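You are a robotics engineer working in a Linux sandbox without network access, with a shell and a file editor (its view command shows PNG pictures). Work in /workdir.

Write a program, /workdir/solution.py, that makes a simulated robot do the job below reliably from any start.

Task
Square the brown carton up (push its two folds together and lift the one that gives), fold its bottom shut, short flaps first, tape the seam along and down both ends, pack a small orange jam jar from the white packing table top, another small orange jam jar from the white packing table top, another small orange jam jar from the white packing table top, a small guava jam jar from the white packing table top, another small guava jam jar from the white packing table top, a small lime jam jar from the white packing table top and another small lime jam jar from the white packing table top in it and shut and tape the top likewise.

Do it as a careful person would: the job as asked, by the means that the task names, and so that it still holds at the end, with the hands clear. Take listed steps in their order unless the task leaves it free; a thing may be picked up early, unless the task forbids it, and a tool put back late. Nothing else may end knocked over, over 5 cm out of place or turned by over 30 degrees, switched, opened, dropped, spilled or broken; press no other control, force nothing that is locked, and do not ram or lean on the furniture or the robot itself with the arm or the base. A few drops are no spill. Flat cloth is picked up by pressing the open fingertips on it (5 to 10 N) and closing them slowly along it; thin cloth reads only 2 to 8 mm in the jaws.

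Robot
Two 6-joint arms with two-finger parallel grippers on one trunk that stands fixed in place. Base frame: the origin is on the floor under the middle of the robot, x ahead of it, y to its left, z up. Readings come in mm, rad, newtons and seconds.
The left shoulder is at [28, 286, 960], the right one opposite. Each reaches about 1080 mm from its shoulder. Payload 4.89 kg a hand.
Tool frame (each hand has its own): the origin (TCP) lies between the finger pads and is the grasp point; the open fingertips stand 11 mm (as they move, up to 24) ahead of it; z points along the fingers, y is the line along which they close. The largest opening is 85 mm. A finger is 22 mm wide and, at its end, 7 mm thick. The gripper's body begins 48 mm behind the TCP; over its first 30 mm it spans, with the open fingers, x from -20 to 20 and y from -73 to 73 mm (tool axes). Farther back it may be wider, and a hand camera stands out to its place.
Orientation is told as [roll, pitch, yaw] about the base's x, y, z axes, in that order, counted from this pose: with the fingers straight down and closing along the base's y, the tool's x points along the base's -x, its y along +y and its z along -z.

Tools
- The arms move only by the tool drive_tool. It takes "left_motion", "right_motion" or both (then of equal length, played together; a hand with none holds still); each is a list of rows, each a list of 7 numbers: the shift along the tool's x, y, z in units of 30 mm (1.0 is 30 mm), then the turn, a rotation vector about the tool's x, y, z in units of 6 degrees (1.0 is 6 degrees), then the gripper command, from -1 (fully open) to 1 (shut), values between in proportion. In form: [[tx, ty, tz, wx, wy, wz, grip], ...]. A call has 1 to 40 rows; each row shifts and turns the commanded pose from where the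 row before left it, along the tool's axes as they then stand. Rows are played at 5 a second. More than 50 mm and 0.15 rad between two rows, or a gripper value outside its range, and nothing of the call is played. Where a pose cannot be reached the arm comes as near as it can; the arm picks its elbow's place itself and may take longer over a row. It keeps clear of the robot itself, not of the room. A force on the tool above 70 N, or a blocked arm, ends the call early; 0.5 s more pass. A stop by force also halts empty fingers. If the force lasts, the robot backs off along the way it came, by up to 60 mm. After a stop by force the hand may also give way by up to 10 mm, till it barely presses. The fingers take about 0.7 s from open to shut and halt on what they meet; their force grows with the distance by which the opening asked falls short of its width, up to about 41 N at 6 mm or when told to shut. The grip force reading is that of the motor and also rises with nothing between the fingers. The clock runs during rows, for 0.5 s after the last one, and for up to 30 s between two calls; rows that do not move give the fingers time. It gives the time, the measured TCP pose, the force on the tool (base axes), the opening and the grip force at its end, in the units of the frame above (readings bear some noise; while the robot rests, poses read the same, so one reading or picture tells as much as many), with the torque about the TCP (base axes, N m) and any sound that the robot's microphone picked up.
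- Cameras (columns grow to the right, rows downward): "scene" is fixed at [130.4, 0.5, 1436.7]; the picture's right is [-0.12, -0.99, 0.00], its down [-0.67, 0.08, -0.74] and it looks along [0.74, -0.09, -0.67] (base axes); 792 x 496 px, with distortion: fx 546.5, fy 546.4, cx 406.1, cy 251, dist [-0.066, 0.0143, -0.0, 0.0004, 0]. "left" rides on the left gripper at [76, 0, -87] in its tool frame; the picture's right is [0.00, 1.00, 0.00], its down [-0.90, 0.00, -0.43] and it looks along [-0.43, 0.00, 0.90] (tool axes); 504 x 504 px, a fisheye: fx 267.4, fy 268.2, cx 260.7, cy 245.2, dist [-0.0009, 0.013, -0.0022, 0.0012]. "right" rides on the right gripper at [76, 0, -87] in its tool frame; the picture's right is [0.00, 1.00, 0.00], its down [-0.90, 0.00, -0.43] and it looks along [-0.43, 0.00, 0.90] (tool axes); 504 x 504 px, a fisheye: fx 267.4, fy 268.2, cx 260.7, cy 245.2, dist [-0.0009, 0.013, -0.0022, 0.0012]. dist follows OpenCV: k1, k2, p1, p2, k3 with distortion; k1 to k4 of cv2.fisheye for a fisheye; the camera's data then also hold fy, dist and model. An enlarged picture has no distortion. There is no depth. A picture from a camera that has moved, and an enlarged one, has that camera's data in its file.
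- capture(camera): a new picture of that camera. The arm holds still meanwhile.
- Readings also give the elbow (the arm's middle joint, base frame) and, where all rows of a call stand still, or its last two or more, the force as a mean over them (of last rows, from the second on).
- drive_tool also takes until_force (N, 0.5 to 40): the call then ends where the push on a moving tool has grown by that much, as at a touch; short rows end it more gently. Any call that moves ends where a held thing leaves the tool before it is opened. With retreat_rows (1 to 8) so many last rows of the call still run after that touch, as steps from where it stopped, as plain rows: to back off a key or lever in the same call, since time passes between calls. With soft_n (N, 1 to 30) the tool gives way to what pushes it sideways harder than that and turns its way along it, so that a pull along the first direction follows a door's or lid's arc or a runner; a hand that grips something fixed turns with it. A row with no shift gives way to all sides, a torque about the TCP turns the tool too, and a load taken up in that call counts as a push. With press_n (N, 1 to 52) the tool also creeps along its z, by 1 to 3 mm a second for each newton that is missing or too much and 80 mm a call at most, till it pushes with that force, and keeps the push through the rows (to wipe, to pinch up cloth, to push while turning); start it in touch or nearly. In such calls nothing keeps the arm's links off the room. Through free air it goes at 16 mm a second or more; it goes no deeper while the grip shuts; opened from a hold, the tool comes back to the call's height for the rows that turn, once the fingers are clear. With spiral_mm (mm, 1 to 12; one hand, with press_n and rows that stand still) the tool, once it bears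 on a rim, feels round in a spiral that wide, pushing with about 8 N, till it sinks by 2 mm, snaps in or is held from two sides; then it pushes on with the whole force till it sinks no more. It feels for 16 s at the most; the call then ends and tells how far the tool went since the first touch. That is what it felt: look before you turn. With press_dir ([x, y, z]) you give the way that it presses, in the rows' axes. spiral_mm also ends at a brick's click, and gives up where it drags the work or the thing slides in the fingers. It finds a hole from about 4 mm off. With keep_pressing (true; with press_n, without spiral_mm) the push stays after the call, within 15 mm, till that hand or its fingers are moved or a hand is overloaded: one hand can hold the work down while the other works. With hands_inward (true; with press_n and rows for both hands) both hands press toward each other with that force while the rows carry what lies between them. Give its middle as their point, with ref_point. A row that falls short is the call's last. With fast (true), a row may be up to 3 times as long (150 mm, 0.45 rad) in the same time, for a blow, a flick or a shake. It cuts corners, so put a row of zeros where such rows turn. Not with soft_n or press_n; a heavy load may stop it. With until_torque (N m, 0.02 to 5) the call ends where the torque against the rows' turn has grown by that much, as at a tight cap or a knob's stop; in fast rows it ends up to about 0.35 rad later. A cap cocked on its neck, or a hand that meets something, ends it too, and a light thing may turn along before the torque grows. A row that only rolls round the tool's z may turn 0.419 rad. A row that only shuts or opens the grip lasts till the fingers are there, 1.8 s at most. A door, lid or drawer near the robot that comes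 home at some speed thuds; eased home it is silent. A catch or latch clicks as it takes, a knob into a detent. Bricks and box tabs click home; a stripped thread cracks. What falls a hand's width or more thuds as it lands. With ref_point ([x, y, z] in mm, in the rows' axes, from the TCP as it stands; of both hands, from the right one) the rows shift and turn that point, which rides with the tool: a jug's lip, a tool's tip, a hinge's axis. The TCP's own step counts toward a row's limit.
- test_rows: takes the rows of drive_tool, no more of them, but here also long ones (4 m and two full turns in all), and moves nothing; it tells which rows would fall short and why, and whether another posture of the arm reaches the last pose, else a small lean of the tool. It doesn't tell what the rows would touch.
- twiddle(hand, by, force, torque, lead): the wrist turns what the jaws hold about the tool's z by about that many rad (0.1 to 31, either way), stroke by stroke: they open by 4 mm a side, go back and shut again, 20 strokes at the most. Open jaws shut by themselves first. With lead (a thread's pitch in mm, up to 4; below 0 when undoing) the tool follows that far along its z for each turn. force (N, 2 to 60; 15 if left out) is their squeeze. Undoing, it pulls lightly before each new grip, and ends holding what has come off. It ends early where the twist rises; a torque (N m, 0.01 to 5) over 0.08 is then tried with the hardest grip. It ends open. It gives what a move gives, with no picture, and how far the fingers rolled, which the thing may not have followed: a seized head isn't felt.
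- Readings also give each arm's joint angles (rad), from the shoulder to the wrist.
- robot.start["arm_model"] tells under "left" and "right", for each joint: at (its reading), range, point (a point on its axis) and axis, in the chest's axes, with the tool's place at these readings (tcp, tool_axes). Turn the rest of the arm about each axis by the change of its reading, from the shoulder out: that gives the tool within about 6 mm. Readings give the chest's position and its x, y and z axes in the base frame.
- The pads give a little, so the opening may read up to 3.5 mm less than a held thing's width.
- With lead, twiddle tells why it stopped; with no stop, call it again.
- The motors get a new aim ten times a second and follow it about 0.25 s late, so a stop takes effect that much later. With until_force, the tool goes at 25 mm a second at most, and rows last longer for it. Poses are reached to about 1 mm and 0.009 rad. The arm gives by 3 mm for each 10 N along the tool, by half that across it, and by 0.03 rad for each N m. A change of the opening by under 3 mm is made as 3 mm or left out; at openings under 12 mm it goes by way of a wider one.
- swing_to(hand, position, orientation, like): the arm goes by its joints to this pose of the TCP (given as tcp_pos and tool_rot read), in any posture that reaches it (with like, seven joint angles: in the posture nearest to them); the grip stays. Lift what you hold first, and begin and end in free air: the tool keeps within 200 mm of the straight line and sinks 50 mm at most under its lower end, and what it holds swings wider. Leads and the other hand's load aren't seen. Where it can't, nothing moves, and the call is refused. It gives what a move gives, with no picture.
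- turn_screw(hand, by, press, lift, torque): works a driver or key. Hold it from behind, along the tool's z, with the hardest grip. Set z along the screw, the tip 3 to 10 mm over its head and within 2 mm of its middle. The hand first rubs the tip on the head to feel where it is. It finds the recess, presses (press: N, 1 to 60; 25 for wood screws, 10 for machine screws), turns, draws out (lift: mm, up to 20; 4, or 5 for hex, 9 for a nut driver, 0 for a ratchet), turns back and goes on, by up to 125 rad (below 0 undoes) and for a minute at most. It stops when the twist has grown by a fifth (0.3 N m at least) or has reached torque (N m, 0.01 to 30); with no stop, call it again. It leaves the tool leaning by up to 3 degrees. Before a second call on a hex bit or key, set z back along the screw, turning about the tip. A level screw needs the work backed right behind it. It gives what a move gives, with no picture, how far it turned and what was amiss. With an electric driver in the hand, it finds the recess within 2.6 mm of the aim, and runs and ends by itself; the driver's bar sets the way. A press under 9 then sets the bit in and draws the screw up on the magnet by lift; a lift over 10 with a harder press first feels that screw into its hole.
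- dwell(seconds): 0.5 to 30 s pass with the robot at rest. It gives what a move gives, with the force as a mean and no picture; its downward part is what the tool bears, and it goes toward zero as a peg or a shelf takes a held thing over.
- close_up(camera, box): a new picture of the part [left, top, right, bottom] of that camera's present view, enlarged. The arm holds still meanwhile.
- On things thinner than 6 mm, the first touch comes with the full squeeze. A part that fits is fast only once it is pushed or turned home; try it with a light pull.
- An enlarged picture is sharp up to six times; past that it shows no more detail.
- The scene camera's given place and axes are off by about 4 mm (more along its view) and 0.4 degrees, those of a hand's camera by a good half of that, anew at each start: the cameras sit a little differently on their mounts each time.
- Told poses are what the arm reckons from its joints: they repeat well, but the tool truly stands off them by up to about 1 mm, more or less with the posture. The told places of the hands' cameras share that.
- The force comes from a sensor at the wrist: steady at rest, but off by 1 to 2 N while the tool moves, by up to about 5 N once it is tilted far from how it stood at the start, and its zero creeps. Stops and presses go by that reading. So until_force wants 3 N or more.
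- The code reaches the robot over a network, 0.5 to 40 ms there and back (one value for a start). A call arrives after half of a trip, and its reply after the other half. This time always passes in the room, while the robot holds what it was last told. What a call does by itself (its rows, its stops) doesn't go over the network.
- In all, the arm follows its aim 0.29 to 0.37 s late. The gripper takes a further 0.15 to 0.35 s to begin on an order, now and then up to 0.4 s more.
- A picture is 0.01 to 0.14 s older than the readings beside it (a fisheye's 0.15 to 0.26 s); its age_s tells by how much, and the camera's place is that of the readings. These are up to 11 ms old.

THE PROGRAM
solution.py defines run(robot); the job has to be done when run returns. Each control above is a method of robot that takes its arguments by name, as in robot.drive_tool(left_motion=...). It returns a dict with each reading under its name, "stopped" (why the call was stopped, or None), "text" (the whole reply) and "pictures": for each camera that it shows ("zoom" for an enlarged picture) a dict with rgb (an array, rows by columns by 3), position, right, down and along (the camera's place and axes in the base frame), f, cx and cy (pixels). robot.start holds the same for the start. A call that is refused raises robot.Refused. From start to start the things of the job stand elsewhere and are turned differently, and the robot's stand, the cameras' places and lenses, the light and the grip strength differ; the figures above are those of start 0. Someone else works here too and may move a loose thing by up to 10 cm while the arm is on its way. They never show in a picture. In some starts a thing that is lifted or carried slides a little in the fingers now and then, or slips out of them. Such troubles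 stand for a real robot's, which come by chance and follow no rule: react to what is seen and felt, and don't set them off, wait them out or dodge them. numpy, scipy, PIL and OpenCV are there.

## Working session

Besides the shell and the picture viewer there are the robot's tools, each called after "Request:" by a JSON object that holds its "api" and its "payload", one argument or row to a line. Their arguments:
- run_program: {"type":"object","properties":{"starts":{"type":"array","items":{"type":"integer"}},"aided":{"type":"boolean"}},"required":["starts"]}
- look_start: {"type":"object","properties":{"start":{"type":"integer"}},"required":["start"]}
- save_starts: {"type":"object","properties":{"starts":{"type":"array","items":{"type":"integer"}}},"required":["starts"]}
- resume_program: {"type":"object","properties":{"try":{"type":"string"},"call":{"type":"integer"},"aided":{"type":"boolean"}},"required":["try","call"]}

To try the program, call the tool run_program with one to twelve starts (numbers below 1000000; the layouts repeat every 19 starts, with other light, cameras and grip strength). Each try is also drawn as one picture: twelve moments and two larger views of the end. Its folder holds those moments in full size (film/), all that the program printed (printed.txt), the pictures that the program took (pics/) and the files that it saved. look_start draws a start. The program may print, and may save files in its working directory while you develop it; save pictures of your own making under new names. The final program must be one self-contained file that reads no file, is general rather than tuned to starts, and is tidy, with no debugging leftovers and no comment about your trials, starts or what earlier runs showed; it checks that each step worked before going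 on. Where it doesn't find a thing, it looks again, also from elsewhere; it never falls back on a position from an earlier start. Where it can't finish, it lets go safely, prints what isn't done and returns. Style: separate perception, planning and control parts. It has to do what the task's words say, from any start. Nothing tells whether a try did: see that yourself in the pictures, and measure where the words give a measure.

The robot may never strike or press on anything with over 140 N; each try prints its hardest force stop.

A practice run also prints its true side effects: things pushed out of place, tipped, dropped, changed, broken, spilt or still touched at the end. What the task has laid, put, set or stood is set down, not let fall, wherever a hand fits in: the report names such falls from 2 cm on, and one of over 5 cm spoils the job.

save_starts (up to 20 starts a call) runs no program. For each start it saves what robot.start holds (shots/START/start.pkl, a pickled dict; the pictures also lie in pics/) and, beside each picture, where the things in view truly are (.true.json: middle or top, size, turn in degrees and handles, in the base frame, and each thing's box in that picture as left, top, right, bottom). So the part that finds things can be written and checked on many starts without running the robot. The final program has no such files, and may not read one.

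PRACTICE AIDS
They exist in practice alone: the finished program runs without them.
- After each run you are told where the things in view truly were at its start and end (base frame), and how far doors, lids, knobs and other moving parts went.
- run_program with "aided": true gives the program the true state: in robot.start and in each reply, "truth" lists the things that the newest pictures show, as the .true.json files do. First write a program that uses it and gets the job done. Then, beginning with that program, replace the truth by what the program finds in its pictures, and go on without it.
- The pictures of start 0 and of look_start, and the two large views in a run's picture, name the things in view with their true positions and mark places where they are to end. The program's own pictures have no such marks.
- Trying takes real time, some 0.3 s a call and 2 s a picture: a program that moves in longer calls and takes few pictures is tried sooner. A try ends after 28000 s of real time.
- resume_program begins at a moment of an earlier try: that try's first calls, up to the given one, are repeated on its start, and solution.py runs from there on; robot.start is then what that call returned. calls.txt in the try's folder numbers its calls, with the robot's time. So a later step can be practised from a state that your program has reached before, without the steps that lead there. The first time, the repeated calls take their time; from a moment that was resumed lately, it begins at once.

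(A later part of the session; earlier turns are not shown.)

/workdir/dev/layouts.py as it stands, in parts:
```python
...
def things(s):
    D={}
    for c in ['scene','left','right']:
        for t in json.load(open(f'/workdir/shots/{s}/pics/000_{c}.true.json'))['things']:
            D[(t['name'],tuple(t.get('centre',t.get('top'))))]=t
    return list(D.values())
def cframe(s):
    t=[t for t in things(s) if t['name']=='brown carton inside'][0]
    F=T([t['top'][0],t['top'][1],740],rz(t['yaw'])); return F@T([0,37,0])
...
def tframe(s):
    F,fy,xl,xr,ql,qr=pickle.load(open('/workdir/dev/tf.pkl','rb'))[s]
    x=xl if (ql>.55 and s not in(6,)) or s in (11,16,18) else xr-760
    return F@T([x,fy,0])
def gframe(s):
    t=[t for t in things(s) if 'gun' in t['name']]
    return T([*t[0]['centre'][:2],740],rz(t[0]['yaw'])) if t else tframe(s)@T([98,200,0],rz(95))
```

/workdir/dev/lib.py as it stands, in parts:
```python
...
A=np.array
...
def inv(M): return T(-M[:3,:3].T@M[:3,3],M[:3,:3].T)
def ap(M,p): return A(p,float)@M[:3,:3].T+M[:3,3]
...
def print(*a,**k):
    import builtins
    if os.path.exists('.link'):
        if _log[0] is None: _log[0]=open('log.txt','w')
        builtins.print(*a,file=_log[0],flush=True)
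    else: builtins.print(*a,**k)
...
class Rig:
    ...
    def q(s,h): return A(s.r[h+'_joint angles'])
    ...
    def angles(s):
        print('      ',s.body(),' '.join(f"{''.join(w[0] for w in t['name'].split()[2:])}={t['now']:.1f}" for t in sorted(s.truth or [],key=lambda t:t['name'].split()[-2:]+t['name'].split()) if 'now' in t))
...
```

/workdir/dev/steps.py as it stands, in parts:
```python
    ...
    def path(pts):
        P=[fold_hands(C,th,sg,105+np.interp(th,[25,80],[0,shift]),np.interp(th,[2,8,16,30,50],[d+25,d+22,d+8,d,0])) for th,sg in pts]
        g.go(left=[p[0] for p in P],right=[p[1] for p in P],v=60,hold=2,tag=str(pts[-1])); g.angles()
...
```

Request:
{"api": "resume_program", "payload": {
  "try": "028_start12",
  "call": 102,
  "aided": true
}}

```text
start 12: the program ran to its end; ended at 195 s after 14 calls; force stops 0; side effects: parcel front bottom is still touched; parcel gun is still touched; picture: runs/029_start12/film.png
truly, at the start (base frame, mm): brown carton middle [582.0, 14.0, 742.0], turned -35.0 degrees; small orange jam jar middle [832.0, -280.0, 766.0], turned -36.0 degrees; brown carton inside top [560.0, -16.0, 813.0], turned -35.0 degrees; small orange jam jar middle [811.0, -145.0, 766.0], turned -53.0 degrees; small orange jam jar middle [767.0, -218.0, 766.0], turned -56.0 degrees; small guava jam jar middle [903.0, -209.0, 766.0], turned -46.0 degrees; small guava jam jar middle [848.0, -90.0, 766.0], turned -47.0 degrees; small lime jam jar middle [899.0, -42.0, 766.0], turned -34.0 degrees; small lime jam jar middle [975.0, -122.0, 766.0], turned -31.0 degrees; brown carton back bottom flap middle [650.0, -131.0, 751.0], turned to 0.0 degrees (shut 90.0, open 0.0); red tape gun middle [492.0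, 234.0, 769.0], turned 50.0 degrees; brown carton left top flap middle [596.0, 96.0, 748.0], turned to 0.0 degrees (shut 90.0, open 0.0); brown carton front top flap middle [627.0, 78.0, 742.0], turned to 0.0 degrees (shut 90.0, open 0.0); brown carton left wall middle [553.0, 34.0, 748.0], turned to 2.0 degrees (shut 90.0, open 0.0); brown carton back wall middle [696.0, -67.0, 751.0], turned to 178.0 degrees (shut 90.0, open 0.0); brown carton front bottom flap middle [536.0, -50.0, 742.0], turned to 0.0 degrees (shut 90.0, open 0.0)
truly, at the end (base frame, mm): brown carton middle [674.0, -54.0, 854.0], turned 41.0 degrees; small orange jam jar middle [832.0, -280.0, 766.0], turned -36.0 degrees; brown carton inside top [627.0, 0.0, 891.0], turned 41.0 degrees; small orange jam jar middle [811.0, -145.0, 766.0], turned -53.0 degrees; small orange jam jar middle [767.0, -218.0, 766.0], turned -56.0 degrees; small guava jam jar middle [903.0, -209.0, 766.0], turned -46.0 degrees; small guava jam jar middle [848.0, -90.0, 766.0], turned -47.0 degrees; small lime jam jar middle [899.0, -42.0, 766.0], turned -34.0 degrees; small lime jam jar middle [975.0, -122.0, 766.0], turned -31.0 degrees; brown carton front bottom flap middle [651.0, -27.0, 897.0], turned to 90.0 degrees (shut 90.0, open 0.0); red tape gun middle [781.0, 129.0, 1106.0], turned -133.0 degrees; brown carton right bottom flap middle [680.0, 48.0, 893.0], turned to 89.8 degrees (shut 90.0, open 0.0); brown carton left bottom flap middle [574.0, -47.0, 893.0], turned to 89.8 degrees (shut 90.0, open 0.0); brown carton back bottom flap middle [603.0, 28.0, 897.0], turned to 90.2 degrees (shut 90.0, open 0.0); brown carton left wall middle [547.0, -70.0, 854.0], turned to 89.6 degrees (shut 90.0, open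 0.0); brown carton front top flap middle [674.0, -53.0, 775.0], turned to 1.0 degrees (shut 90.0, open 0.0)
truly, parts that move: brown carton back bottom flap turns from 90 (shut) to 0 (open) degrees: 0 at the start, 0 to 90.3 on the way, 90.2 at the end; brown carton left top flap turns from 90 (shut) to 0 (open) degrees: 0 at the start, 0 to 0 on the way, 0 at the end; brown carton front top flap turns from 90 (shut) to 0 (open) degrees: 0 at the start, 0 to 1 on the way, 1 at the end; brown carton left wall turns from 90 (shut) to 0 (open) degrees: 2 at the start, 2 to 89.6 on the way, 89.6 at the end; brown carton back wall turns from 90 (shut) to 0 (open) degrees: 178 at the start, 90.5 to 178 on the way, 90.5 at the end; brown carton front bottom flap turns from 90 (shut) to 0 (open) degrees: 0 at the start, 0 to 90.3 on the way, 90 at the end; brown carton right bottom flap turns from 90 (shut) to 0 (open) degrees: 90 at the start, 89.7 to 90 on the way, 89.8 at the end; brown carton left bottom flap turns from 90 (shut) to 0 (open) degrees: 90 at the start, 89.7 to 90 on the way, 89.8 at the end
```

```bash
cd /workdir; ./lg 60; ./mz 1 790 -2:-1
```

```text
/workdir/runs/029_start12
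[103] t=177  L p[372.5 381.3 287.5] f[-0.8 -1.4 -9.2] g22.1/40 R p[422.  127.7 180.5] f[-0.1  1.3 13.3] g50.4/1
[104] t=179 on L p[370.8 372.4 294.6] f[ -0.    4.1 -10.3] g22.1/40 R p[422.  127.3 180.5] f[-0.8 -0.4 13.1] g50.9/1 heard: rip
[105] t=180 z-16 L p[371.1 372.5 287.1] f[-0.   4.4 -8.7] g22.4/40 R p[422.1 127.3 180.5] f[-0.7 -0.  13.3] g50.9/2 heard: rip
[106] t=181 z-24 L p[371.1 372.4 279.6] f[-0.2  4.3 -8.7] g22.4/40 R p[422.1 127.3 180.5] f[-0.4 -0.  13.6] g50.9/1
[107] t=183 z-32 L p[371.5 372.6 271.2] f[ 0.4  4.7 -9. ] g22.4/40 R p[422.1 127.3 180.5] f[-0.2 -0.5 13.1] g50.9/1 heard: rip
[108] t=184 z-40 L p[371.1 373.1 262.9] f[ 0.1  3.3 -8.6] g22.4/40 R p[422.1 127.3 180.5] f[-0.5 -0.4 13.3] g50.9/1
[109] t=185 z-48 L p[371.5 372.8 254.9] f[-0.4  3.6 -8.4] g22.4/40 R p[422.1 127.3 180.5] f[-0.5 -0.2 13.3] g50.9/2
[110] t=186 z-56 L p[371.1 373.  246.7] f[ 0.3  3.1 -8.9] g22.4/40 R p[422.1 127.3 180.5] f[-0.3 -0.1 13.1] g50.9/1
       c[427.2 125.4 114. ] yaw85 tilt90 bbf=90.2 fbf=90.0 lbf=89.9 rbf=89.9 lw=89.5 ftf=0.9
[111] t=188 t-45 L p[370.7 359.1 257.1] f[-0.2  4.5 -8.8] g22.4/40 R p[422.2 127.3 180.5] f[-0.2 -0.2 13.3] g50.9/2
[112] t=189 t-40 L p[368.  345.3 267.3] f[ 0.3  7.8 -6.1] g22.4/39 R p[422.2 126.7 180.5] f[-0.6 -2.5 13.6] g50.9/2 heard: snap
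       c[427.9 123.3 114. ] yaw86 tilt90 bbf=90.2 fbf=90.0 lbf=89.9 rbf=89.9 lw=89.6 ftf=1.0
[113] t=191  L p[371.  367.5 266.1] f[-0.6 -1.  -9.2] g22.4/40 R p[422.2 126.8 180.5] f[-0.7 -2.1 12.8] g50.9/2
[114] t=194  L p[371.2 376.9 396.2] f[ -0.3  -1.3 -10. ] g22.1/40 R p[422.2 126.8 180.5] f[-0.6 -1.8 13.1] g50.9/2
       c[427.9 123.3 114. ] yaw86 tilt90 bbf=90.2 fbf=90.0 lbf=89.8 rbf=89.8 lw=89.6 rw=89.6
['153_zoom.png']
```

View /workdir/view/m.png

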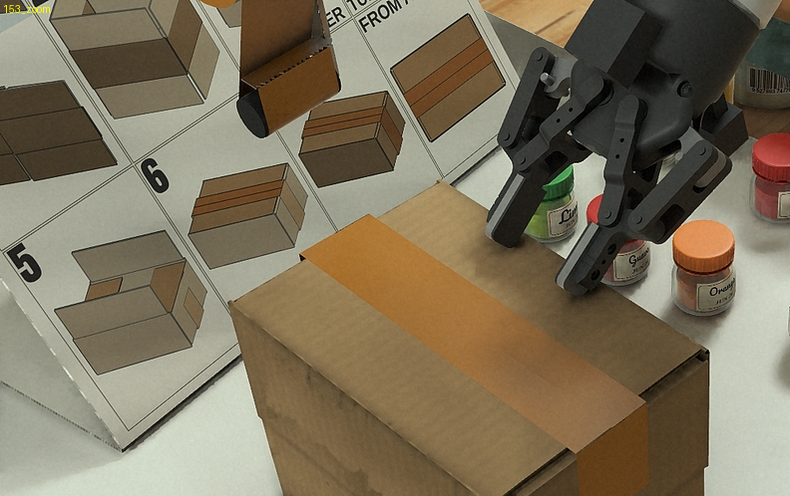

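```bash
cd /workdir
cat dev/layouts.py; cat dev/kin.py; cd dev; python3 - <<'E'
from steps import *
for s in range(19):
    F=tframe(s); I=inv(F); C=I@cframe(s); G=I@gframe(s)
    yaw=lambda M:np.degrees(np.arctan2(M[1,0],M[0,0]))
    J=[(t['name'].split()[1][0],ap(I,t['centre'])[:2].round().astype(int).tolist()) for t in things(s).values()] if 0 else None
    print(s,f"tab{yaw(F):.0f} L{ap(I,[60,420,960])[:2].round()} R{ap(I,[60,-420,960])[:2].round()} C{C[:2,3].round()} {yaw(C):.0f} G{G[:2,3].round()} {yaw(G):.0f}")
E
```

```text
import sys; sys.path.insert(0,'/workdir/dev')
from lib import *
def things(s):
    D={}
    for c in ['scene','left','right']:
        for t in json.load(open(f'/workdir/shots/{s}/pics/000_{c}.true.json'))['things']:
            D[(t['name'],tuple(t.get('centre',t.get('top'))))]=t
    return list(D.values())
def cframe(s):
    t=[t for t in things(s) if t['name']=='brown carton inside'][0]
    F=T([t['top'][0],t['top'][1],740],rz(t['yaw'])); return F@T([0,37,0])
if __name__=='__main__':
  for s in range(19):
    F=cframe(s); I=inv(F)
    J=sorted([ap(I,t['centre'])[:2].round().astype(int).tolist() for t in things(s) if 'jar' in t['name']])
    G=[(ap(I,t['centre'])[:2].round().tolist(),round(t['yaw']-np.degrees(np.arctan2(F[1,0],F[0,0])))) for t in things(s) if 'gun' in t['name']]
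    print(s,J[:4],G)
def tframe(s):
    F,fy,xl,xr,ql,qr=pickle.load(open('/workdir/dev/tf.pkl','rb'))[s]
    x=xl if (ql>.55 and s not in(6,)) or s in (11,16,18) else xr-760
    return F@T([x,fy,0])
def gframe(s):
    t=[t for t in things(s) if 'gun' in t['name']]
    return T([*t[0]['centre'][:2],740],rz(t[0]['yaw'])) if t else tframe(s)@T([98,200,0],rz(95))
from lib import *
SIDE={'left':1,'right':-1}
LIM=A([[-2.967,2.967],[-1.658,1.954],[.035,2.862],[-1.152,4.764],[-2.967,2.967],[-3.054,3.054]])
Z=A([0,0,1.])
def chain(h,q):
    s=SIDE[h]; ph=-s*q[0]; d=A([np.cos(ph),np.sin(ph),0]); a=A([-np.sin(ph),np.cos(ph),0]); inn=-s*a
    u=lambda t:np.sin(t)*d+np.cos(t)*Z
    B=A([60,420.*s,960]); E=B+425*u(q[1]); W1=E+392*u(q[1]+q[2]); ps=q[1]+q[2]-q[3]+np.pi/2
    e=u(ps); t=np.sin(q[4])*u(ps+np.pi/2)+np.cos(q[4])*inn; W=W1+134*inn+100*e
    x=mr(-s*t*q[5])@(-e)
    return dict(B=B,E=E,W1=W1,W=W,e=e,t=t,inn=inn,M=T(W+242*t,np.c_[x,np.cross(t,x),t]))
def ik(h,M,flip=1):
    s=SIDE[h]; t=M[:3,2]; W=M[:3,3]-242*t-A([60,420.*s,960]); r=np.hypot(W[0],W[1])
    if r<=134: return None
    ph=np.arctan2(W[1],W[0])+s*np.arcsin(134/r); d=A([np.cos(ph),np.sin(ph),0]); a=A([-np.sin(ph),np.cos(ph),0])
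    q5=flip*np.arccos(np.clip(-s*(t@a),-1,1)); ps=np.arctan2(flip*(t@d),flip*t[2])-np.pi/2
    e=np.sin(ps)*d+np.cos(ps)*Z; P=W-100*e; x,z=P@d,P[2]; c=(x*x+z*z-425**2-392**2)/(2*425*392)
    if abs(c)>1: return None
    q3=np.arccos(c); q1=np.arctan2(x,z)-np.arctan2(392*np.sin(q3),425+392*c); q4=(q1+q3+np.pi/2-ps+1.3)%(2*np.pi)-1.3
    q6=np.arctan2(-s*t@np.cross(-e,M[:3,0]),-e@M[:3,0])
    return A([-s*ph,q1,q3,q4,q5,q6])
def q7(q): return [q[0],q[1],0,*q[2:]]
def q6(q): return A([q[0],q[1],*q[3:]])
if __name__=='__main__':
    np.set_printoptions(precision=3)
    for s in (0,8,16):
        d=pickle.load(open(f'/workdir/shots/{s}/start.pkl','rb'))
        for h in H:
            m=d['arm_model'][h]; q=q6(m['at']); c=chain(h,q); M=T(A(m['tcp'])+[0,0,960],A(m['tool_axes']).T)
            print(c['M'][:3,3]-M[:3,3],np.abs(c['M']-M)[:3,:3].max().round(4),ik(h,M)-q)
def capsules(h,q):
    c=chain(h,q); i=c['inn']; B,E,W1,W,e,t,M=[c[k] for k in('B','E','W1','W','e','t','M')]
    W2=W1+134*i
    return {'base':(B-130*Z,B,62),'shoulder':(B,B+150*i,60),'upper':(B+138*i,E+138*i,52),'elbow':(E+150*i,E,58),'fore':(E+7*i,W1+7*i,42),
      'w1':(W1-10*i,W2,41),'w2':(W2-20*e,W,41),'w3':(W-20*t,W+140*t,40),
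      'knuckle':(ap(M,[0,-30,-55]),ap(M,[0,30,-55]),24),'finger':(ap(M,[0,0,-30]),ap(M,[0,0,10]),15),
      'cam':(ap(M,[40,0,-110]),ap(M,[83,0,-96]),19),'box':(ap(M,[-38,0,-88]),ap(M,[-38,0,-105]),19)}
def segdist(a,b,c,d):
    u,v,w=b-a,d-c,a-c; A_,B_,C_,D_,E_=u@u,u@v,v@v,u@w,v@w; den=A_*C_-B_*B_
    s=np.clip((B_*E_-C_*D_)/den,0,1) if den>1e-6 else 0.
    t=np.clip((B_*s+E_)/C_,0,1); s=np.clip((B_*t-D_)/A_,0,1)
    return np.linalg.norm(w+s*u-t*v)
def gap(p,q): return segdist(p[0],p[1],q[0],q[1])-p[2]-q[2]
def boxgap(cap,F,lo,hi):
    P=ap(inv(F),np.linspace(cap[0],cap[1],9)); return np.linalg.norm(np.maximum(0,np.maximum(A(lo)-P,P-A(hi))),axis=1).min()-cap[2]
FAR=('w1','w2','w3','knuckle','finger','cam','box')
def selfgap(h,q):
    C=capsules(h,q); o=[]
    for a in FAR:
        for b in ('base','shoulder','upper'): o.append((gap(C[a],C[b]),a+'-'+b))
        o.append((boxgap(C[a],np.eye(4),[-120,-555,700],[160,555,798]),a+'-beam'))
    for a in ('knuckle','finger','cam','box'): o.append((gap(C[a],C['fore']),a+'-fore'))
    o.append((gap(C['fore'],C['base']),'fore-base'))
    return min(o)
def limgap(q): return np.minimum(q-LIM[:,0],LIM[:,1]-q).min()
def pairgap(ql,qr):
    L,R=capsules('left',ql),capsules('right',qr)
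    return min((gap(L[a],R[b]),a+'/'+b) for a in L for b in R)
0 tab-45 L[-340.  -64.] R[ 254. -658.] C[307. 171.] 5 G[ 97. 211.] 95
1 tab-45 L[-399.  129.] R[ 195. -465.] C[309. 147.] -3 G[ 94. 191.] 92
2 tab-45 L[-237.  -17.] R[ 357. -611.] C[328. 116.] 1 G[100. 207.] 95
3 tab-45 L[-249.  -72.] R[ 345. -666.] C[307. 247.] -1 G[ 91. 203.] 96
4 tab-45 L[-293.  -22.] R[ 301. -616.] C[314. 109.] -7 G[ 99. 190.] 94
5 tab-45 L[-247.  -23.] R[ 347. -617.] C[313. 159.] 23 G[ 93. 180.] 96
6 tab-45 L[-335.  -32.] R[ 259. -626.] C[342. 183.] 19 G[103. 193.] 95
7 tab-45 L[-190.  -75.] R[ 404. -669.] C[310. 241.] -12 G[ 98. 200.] 95
8 tab-90 L[-350. -147.] R[ 490. -147.] C[305. 183.] 0 G[103. 207.] 95
9 tab-45 L[-226.   84.] R[ 368. -510.] C[336. 135.] -8 G[ 98. 200.] 95
10 tab-45 L[-178.  -25.] R[ 416. -619.] C[332. 184.] -6 G[110. 212.] 93
11 tab-45 L[-221.   85.] R[ 373. -509.] C[344. 128.] -4 G[ 98. 200.] 95
12 tab-45 L[-341.   24.] R[ 253. -570.] C[314. 106.] 10 G[ 96. 198.] 95
13 tab-90 L[-403. -144.] R[ 437. -144.] C[302. 186.] 0 G[100. 210.] 95
14 tab-45 L[-309.   38.] R[ 285. -556.] C[310. 161.] -4 G[ 98. 200.] 95
15 tab-45 L[-181.   27.] R[ 413. -567.] C[312. 110.] 24 G[ 98. 200.] 95
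16 tab-90 L[-340. -205.] R[ 500. -205.] C[324. 198.] -9 G[110. 213.] 96
17 tab-45 L[-280.  -68.] R[ 314. -662.] C[309. 203.] -2 G[108. 206.] 95
18 tab-90 L[-356. -151.] R[ 484. -151.] C[313. 177.] -26 G[ 92. 193.] 95
```

```bash
cd /workdir/dev; python3 - <<'E'
from steps import *
names=set()
for s in range(19):
    F=tframe(s); I=inv(F); ty=np.degrees(np.arctan2(F[1,0],F[0,0]))
    th=things(s); names|={t['name'] for t in th if 'brown carton' not in t['name']}
    L=[t for t in th if 'leaflet' in t['name']]
    J=[t for t in th if 'jar' in t['name']]
    d=sorted(int(np.hypot(t['centre'][0]-60,t['centre'][1]+420)) for t in J); P=A([ap(I,t['centre']) for t in J])
    print(s,[(ap(I,t['centre']).round().tolist(),round(t['yaw']-ty),t['size'],t['tilt']) for t in L[:1]],d,P[:,:2].min(0).round(),P[:,:2].max(0).round())
print(names)
E
cat ../runs/015_start12/solution.py ../runs/016_start12/solution.py ../runs/017_start12/solution.py ../runs/011_start12/solution.py
```

```text
0 [] [820, 895, 896, 953, 960, 1037, 1037] [594.  84.] [713. 314.]
1 [([474.0, 451.0, 133.0], 0, [420.0, 193.0, 265.0], 0)] [658, 732, 739, 808, 817, 864, 898] [576.  71.] [681. 308.]
2 [] [725, 788, 809, 878, 913, 914, 948] [530.  74.] [720. 286.]
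3 [([425.0, 469.0, 133.0], 2, [420.0, 193.0, 265.0], 0)] [768, 854, 855, 915, 932, 1017, 1029] [586.  63.] [693. 322.]
4 [([478.0, 450.0, 133.0], 0, [420.0, 193.0, 265.0], 0)] [738, 799, 826, 882, 888, 938, 997] [485.  67.] [702. 304.]
5 [([440.0, 465.0, 133.0], 3, [420.0, 193.0, 265.0], 0)] [700, 796, 798, 864, 874, 938, 994] [541.  56.] [693. 315.]
6 [([341.0, 474.0, 133.0], 1, [420.0, 193.0, 265.0], 0)] [747, 838, 840, 909, 910, 985, 1004] [585.  48.] [705. 311.]
7 [([443.0, 473.0, 133.0], -2, [420.0, 193.0, 265.0], 0)] [740, 786, 829, 888, 910, 959, 1010] [565.  50.] [696. 320.]
8 [] [250, 320, 324, 389, 393, 458, 468] [613.  71.] [688. 305.]
9 [([393.0, 486.0, 133.0], 0, [420.0, 193.0, 265.0], 0)] [620, 684, 687, 779, 789, 848, 864] [602.  59.] [718. 306.]
10 [([419.0, 436.0, 133.0], 0, [420.0, 193.0, 265.0], 0)] [687, 750, 780, 810, 855, 918, 925] [585.  48.] [698. 285.]
11 [([464.0, 450.0, 133.0], 1, [420.0, 193.0, 265.0], 0)] [626, 689, 705, 773, 788, 855, 877] [616.  64.] [709. 307.]
12 [] [735, 784, 799, 854, 869, 920, 962] [576.  73.] [699. 291.]
13 [] [278, 342, 357, 412, 416, 481, 483] [610.  74.] [685. 308.]
14 [] [670, 706, 762, 805, 831, 899, 961] [573.  50.] [677. 321.]
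15 [([435.0, 439.0, 133.0], 0, [420.0, 193.0, 265.0], 0)] [652, 720, 743, 808, 813, 880, 890] [603.  51.] [717. 300.]
16 [] [275, 330, 360, 404, 442, 500, 511] [585.  57.] [707. 292.]
17 [] [787, 848, 860, 913, 953, 1017, 1056] [599.  65.] [721. 324.]
18 [] [243, 299, 307, 381, 396, 435, 494] [518.  65.] [690. 299.]
{'small orange jam jar', 'red tape gun', 'carton leaflet', 'ice pop mould', 'ice pop stand', 'small guava jam jar', 'churn leaflet', 'small lime jam jar'}
import sys,time; sys.path.insert(0,'/workdir/dev')
from steps import *
def run(robot):
    g=Rig(robot); g.setup(12); g.resume(11,27)
    K0=T([365.7,144.5,73.5]); K1=T([360,130,113.5],rz(83)@rx(-90))
    z=A([0,np.sin(np.radians(55)),-np.cos(np.radians(55))]); G=tool([-106.75,-92,-15],z,y=[1,0,0])
    g.go(right=g.by('right',[60,-60,120]))
    g.go(left=[K@G for K in turn_path(K0,K1)],v=100,w=35,tag='turned')
    g.go(left=K1@G,v=20,tag='down'); g.grip(left=40)
    g.go(left=K1@G@T([0,0,-100]))
    def look(): g.zoom('scene',[360,130,150],170); g.angles()
    look(); K=frame_from_truth(g); print(K); g.mem['K']=K
    close_flaps(g,K,look)
    g.end()
import sys,time; sys.path.insert(0,'/workdir/dev')
from steps import *
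def run(robot):
    g=Rig(robot); g.setup(12); g.resume(15,41)
    def look(): g.zoom('scene',[360,130,150],170); g.angles()
    look(); K=frame_from_truth(g); print(K); g.mem['K']=K
    Lf=hinge(K,'left'); I=np.interp; up=T([0,0,70])
    g.go(right=g.by('right',[0,0,-8]),v=30,hold=2); g.angles()
    bl=lambda th,off=0:flap_tool(Lf,th,I(th,[0,30,90],[67,59,42]),I(th,[0,90],[20,45]),off,0)
    g.go(left=[up@bl(0,25),bl(0,25)],v=200,w=60)
    for t in (0,6,12,18,25,35,45,60,75,90):
        g.go(left=[bl(t)],v=30,hold=2); g.angles()
    look()
    g.end()
import sys,time; sys.path.insert(0,'/workdir/dev')
from steps import *
def run(robot):
    g=Rig(robot); g.setup(12); g.resume(16,55); K=g.mem['K']
    def look(): g.zoom('scene',[360,130,150],170); g.angles()
    Rr=hinge(K,'right'); I=np.interp; up=T([0,0,70])
    g.go(left=g.by('left',[0,0,-8]),v=30,hold=2); g.angles()
    ar=lambda th,off=0:flap_tool(Rr,th,I(th,[0,30,90],[67,62,57]),I(th,[0,90],[15,45]),off,-50,tip=tipoff(50))
    g.go(right=g.by('right',[0,0,110]),v=150); g.angles()
    g.go(right=[up@ar(0,25),ar(0,25)],gr=50,v=200,w=60)
    for t in (0,15,30,50,70,90):
        g.go(right=[ar(t)],v=40,hold=1); g.angles()
    hold=lambda z1,z2,y=14:two_tips(K,[25,y,5.75+z1],[75,-14,5.75+z2],45)[0]
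    g.go(right=[hold(7,0,-12),hold(7,0),hold(-3,-3)],v=40,w=20,hold=2); look()
    g.go(left=g.by('left',[-100,0,100])); look()
    g.go(left=T([98,150,220],rz(95-90)@R0),gl=55,v=200,w=60); g.shot('left'); G=gun_from_truth(g); print(G)
    g.go(left=G@GR@T([0,0,-120]),v=200,w=60); g.go(left=G@GR); g.grip(left=0,rows=2)
    g.go(left=T([0,0,150])@G@GR,v=100)
    hand=lambda x,z,th: K@gunpose([x,0,z],0,th)@GR
    g.go(left=T([-130,-40,60])@hand(-150,-45,20),w=40); g.go(left=hand(-150,-45,20),hold=2); look()
    g.zoom('scene',ap(K,[-110,0,-20]),90)
    g.end()
import sys,time; sys.path.insert(0,'/workdir/dev')
from steps import *
def run(robot):
    g=Rig(robot); g.setup(12); g.F=tframe(12); C=inv(g.F)@cframe(12)
    goal=T([280,150,0])
    drag(g,C,goal); g.zoom('scene',[350,150,0],200); g.angles()
    square(g,goal,over=149)
    g.go(left=g.by('left',[-20,0,200]),right=g.by('right',[0,0,100])); g.zoom('scene',[350,150,60],200); g.angles(); g.show('carton')
    c=[ap(inv(g.F),t['centre']) for t in g.truth if t['name']=='brown carton'][0]
    K0=T([c[0],c[1],73.5]); K1=T([360,150,113.5],rx(-90))
    g.go(left=g.by('left',[0,-200,0]))
    stand_up(g,K0,K1)
    g.zoom('scene',[350,150,100],220); g.angles(); g.show('carton')
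    g.end()
```

```bash
mkdir -p /workdir/src; cd /workdir/src; cat > p0_geometry.py <<'E'
import itertools

import cv2
import numpy as np
from scipy.optimize import least_squares
from scipy.spatial.transform import Rotation

HANDS = ('left', 'right')
DOWN = np.diag([-1.0, 1.0, -1.0])
UP = np.array([0.0, 0.0, 1.0])


class Trouble(Exception):
    """A step could not be done, or did not hold up to its check."""


# ----------------------------------------------------------------------------
# Geometry: poses are 4 x 4 matrices, lengths in mm, angles in degrees
# ----------------------------------------------------------------------------

def vec(*v):
    return np.array(v, float)


def unit(v):
    v = np.asarray(v, float)
    return v / np.linalg.norm(v, axis=-1, keepdims=True)


def sin(a):
    return np.sin(np.radians(a))


def cos(a):
    return np.cos(np.radians(a))


def rx(a):
    return np.array([[1, 0, 0], [0, cos(a), -sin(a)], [0, sin(a), cos(a)]])


def ry(a):
    return np.array([[cos(a), 0, sin(a)], [0, 1, 0], [-sin(a), 0, cos(a)]])


def rz(a):
    return np.array([[cos(a), -sin(a), 0], [sin(a), cos(a), 0], [0, 0, 1]])


def pose(p=(0, 0, 0), R=None):
    M = np.eye(4)
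    M[:3, 3] = p
    if R is not None:
        M[:3, :3] = R
    return M


def shift(x=0.0, y=0.0, z=0.0):
    return pose((x, y, z))


def turn(R):
    return pose(R=R)


def inv(M):
    return pose(-M[:3, :3].T @ M[:3, 3], M[:3, :3].T)


def apply(M, points):
    return np.asarray(points, float) @ M[:3, :3].T + M[:3, 3]


def heading(M):
    return np.degrees(np.arctan2(M[1, 0], M[0, 0]))


def wrap(a, period=360.0):
    return (a + period / 2) % period - period / 2


def rotvec(R):
    return Rotation.from_matrix(R).as_rotvec()


def blend(a, b, s):
    step = Rotation.from_rotvec(s * rotvec(a[:3, :3].T @ b[:3, :3])).as_matrix()
    return pose(a[:3, 3] * (1 - s) + b[:3, 3] * s, a[:3, :3] @ step)


def aim_tool(p, z, x):
    """Tool pose at p with its fingers along z and its camera side toward x."""
    z = unit(z)
    x = unit(np.asarray(x, float) - z * (z @ x))
    return pose(p, np.c_[x, np.cross(z, x), z])


def segment_gap(a, b, c, d):
    """Distance between the segments a-b and c-d, over any leading axes."""
    u, v, w = b - a, d - c, a - c
    uu, uv, vv = (u * u).sum(-1) + 1e-9, (u * v).sum(-1), (v * v).sum(-1) + 1e-9
    uw, vw = (u * w).sum(-1), (v * w).sum(-1)
    s = np.clip((uv * vw - vv * uw) / (uu * vv - uv * uv + 1e-9), 0, 1)
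    t = np.clip((uv * s + vw) / vv, 0, 1)
    s = np.clip((uv * t - uw) / uu, 0, 1)
    return np.linalg.norm(w + s[..., None] * u - t[..., None] * v, axis=-1)
E
cat > p1_model.py <<'E'


# ----------------------------------------------------------------------------
# The robot's own shape and joints
# ----------------------------------------------------------------------------

FINGER = 11.0
CAMERA_AT = vec(76, 0, -87)
CAMERA_AXES = np.c_[[0, 1, 0], [-0.9035, 0, -0.4286], [-0.4286, 0, 0.9035]]


def tip_length(gap):
    """How far the fingertips stand ahead of the grasp point at this opening."""
    return float(np.interp(gap, [0, 30, 45, 60, 85], [24, 23.7, 22.3, 19, 11]))


class Solid:
    """A convex obstacle, bounded by planes."""

    def __init__(self, frame, low, high, cuts=()):
        planes = [(-np.eye(3)[i], -low[i]) for i in range(3)] + [(np.eye(3)[i], high[i]) for i in range(3)]
        planes += [(unit(n), unit(n) @ p) for n, p in cuts]
        self.normals = np.array([frame[:3, :3] @ n for n, _ in planes])
        self.offsets = np.array([d for _, d in planes]) + self.normals @ frame[:3, 3]

    def distance(self, points):
        d = points @ self.normals.T - self.offsets
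        return np.maximum(d.max(-1), np.linalg.norm(np.maximum(d[..., :6], 0), axis=-1))


class Arm:
    """Joints and bounding capsules of one arm; poses are given in the work frame."""

    UPPER, FORE, SIDE, DROP, TOOL = 425.0, 392.0, 134.0, 100.0, 242.0
    LIMITS = np.array([[-2.967, 2.967], [-1.658, 1.954], [0.035, 2.862], [-1.152, 4.764], [0.0, 2.967],
                       [-3.054, 3.054]])
    LINK_RADII = [62, 60, 52, 58, 42, 41, 41, 40]
    HAND = [((0, -48, -62), (0, 48, -62), 23), ((40, 0, -110), (83, 0, -96), 19), ((-38, 0, -88), (-38, 0, -105), 19)]
    FIRST_MOVING = 4
    SELF_PAIRS = np.array([(a, b) for a in range(5, 13) for b in range(3)] + [(a, 4) for a in range(8, 13)] + [(4, 0)])

    def __init__(self, hand, chest):
        self.sign = 1.0 if hand == 'left' else -1.0
        self.chest = chest
        self.root = vec(60, 420 * self.sign, 0)
        self.beam = Solid(chest, (-120, -555, -260), (160, 555, -162))

    @property
    def place(self):
        return apply(self.chest, self.root)

    def joints(self, poses):
        """Joint angles for tool poses, and by how many mm each pose lies out of reach."""
        M, s = inv(self.chest) @ np.asarray(poses), self.sign
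        t = M[:, :3, 2]
        W = M[:, :3, 3] - self.TOOL * t - self.root
        r = np.hypot(W[:, 0], W[:, 1])
        az = np.arctan2(W[:, 1], W[:, 0]) + s * np.arcsin(np.minimum(1, self.SIDE / r))
        d, a = np.c_[np.cos(az), np.sin(az), 0 * az], np.c_[-np.sin(az), np.cos(az), 0 * az]
        q5 = np.arccos(np.clip(-s * (t * a).sum(1), -1, 1))
        ps = np.arctan2((t * d).sum(1), t[:, 2]) - np.pi / 2
        e = np.sin(ps)[:, None] * d + np.cos(ps)[:, None] * UP
        P = W - self.DROP * e
        x, z = (P * d).sum(1), P[:, 2]
        q3 = np.arccos(np.clip((x * x + z * z - self.UPPER ** 2 - self.FORE ** 2) / (2 * self.UPPER * self.FORE), -1, 1))
        q2 = np.arctan2(x, z) - np.arctan2(self.FORE * np.sin(q3), self.UPPER + self.FORE * np.cos(q3))
        q4 = (q2 + q3 + np.pi / 2 - ps + 1.3) % (2 * np.pi) - 1.3
        q6 = np.arctan2(-s * (t * np.cross(-e, M[:, :3, 0])).sum(1), -(e * M[:, :3, 0]).sum(1))
        beyond = np.maximum(np.hypot(x, z) - self.UPPER - self.FORE, self.SIDE + 40 - r)
        return np.c_[-s * az, q2, q3, q4, q5, q6], beyond

    def chain(self, q):
        """Tool poses and the links' end points for rows of joint angles."""
        s, az = self.sign, -self.sign * q[:, 0]
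        d, inward = np.c_[np.cos(az), np.sin(az), 0 * az], -s * np.c_[-np.sin(az), np.cos(az), 0 * az]

        def ray(angle):
            return np.sin(angle)[:, None] * d + np.cos(angle)[:, None] * UP

        B = self.root + 0 * d
        E = B + self.UPPER * ray(q[:, 1])
        W1 = E + self.FORE * ray(q[:, 1] + q[:, 2])
        ps = q[:, 1] + q[:, 2] - q[:, 3] + np.pi / 2
        e = ray(ps)
        t = np.sin(q[:, 4:5]) * ray(ps + np.pi / 2) + np.cos(q[:, 4:5]) * inward
        W2 = W1 + self.SIDE * inward
        W = W2 + self.DROP * e
        x = -e * np.cos(q[:, 5:6]) + s * np.cross(t, e) * np.sin(q[:, 5:6])
        M = np.tile(np.eye(4), (len(q), 1, 1))
        M[:, :3] = np.stack([x, np.cross(t, x), t, W + self.TOOL * t], -1)
        links = np.array([(B - 130 * UP, B), (B, B + 150 * inward), (B + 138 * inward, E + 138 * inward),
                          (E + 150 * inward, E), (E + 7 * inward, W1 + 7 * inward), (W1 - 10 * inward, W2),
                          (W2 - 20 * e, W), (W - 20 * t, W + 122 * t)])
        return self.chest @ M, apply(self.chest, links.transpose(2, 0, 1, 3))

    def capsules(self, q, gap, held=()):
        """End points and radii: eight links, three parts of the hand, two fingers, then what is held."""
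        M, links = self.chain(q)
        fingers = [((0, k * (gap / 2 + 4), tip_length(gap) - 9), (0, k * (gap / 4 + 26), -40), 9) for k in (1, -1)]
        parts = self.HAND + fingers + list(held)
        ends = np.array([p[:2] for p in parts], float)
        hand = np.einsum('nij,ckj->ncki', M[:, :3, :3], ends) + M[:, None, None, :3, 3]
        return np.concatenate([links, hand], 1), np.array(self.LINK_RADII + [p[2] for p in parts], float)

    def own_margin(self, q, ends, radii):
        """Room in mm before the arm meets itself, its stand, a joint's end or a stretched wrist."""
        a, b = self.SELF_PAIRS.T
        body = segment_gap(ends[:, a, 0], ends[:, a, 1], ends[:, b, 0], ends[:, b, 1]) - radii[a] - radii[b]
        stand = self.beam.distance(ends[:, 5:]).min(-1) - radii[5:]
        limit = np.minimum(q - self.LIMITS[:, 0], self.LIMITS[:, 1] - q).min(1)
        return np.min([body.min(1) - 30, stand.min(1) - 30, 250 * (limit - 0.04), 250 * (q[:, 4] - 0.25)], 0)
E
cd ..; cat > dev/t_model.py <<'E'
import sys; sys.path.insert(0,'/workdir/dev')
exec(open('/workdir/src/p0_geometry.py').read()+open('/workdir/src/p1_model.py').read())
import kin
rng=np.random.default_rng(0)
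for h in HANDS:
    a=Arm(h,shift(0,0,960)); q=rng.uniform([-1,-.5,.5,.5,.4,-3],[1,1,2.5,4,2.5,3],(50,6))
    M,L=a.chain(q); q2,b=a.joints(M)
    print(max(np.abs(kin.chain(h,x)['M']-m).max() for x,m in zip(q,M)),np.median(np.abs(q2-q).max(1)),(np.abs(q2-q).max(1)>1e-6).sum())
E
python3 dev/t_model.py
```

```text
4.547473508864641e-13 4.440892098500626e-16 0
2.2737367544323206e-13 4.440892098500626e-16 1
```

```bash
cd /workdir && ls && wc -l src/* dev/*.py && nproc && free -g
```

```text
dev
lg
mont.py
mz
pics
runs
shots
solution.py
src
start0
view
  106 src/p0_geometry.py
  111 src/p1_model.py
   13 dev/chk.py
   58 dev/kin.py
   24 dev/layouts.py
  194 dev/lib.py
   11 dev/ov.py
   16 dev/rect.py
  120 dev/steps.py
    8 dev/t_model.py
   18 dev/tablefit.py
  679 total
2
               total        used        free      shared  buff/cache   available
Mem:               3           0           3           0           0           3
Swap:              0           0           0
```

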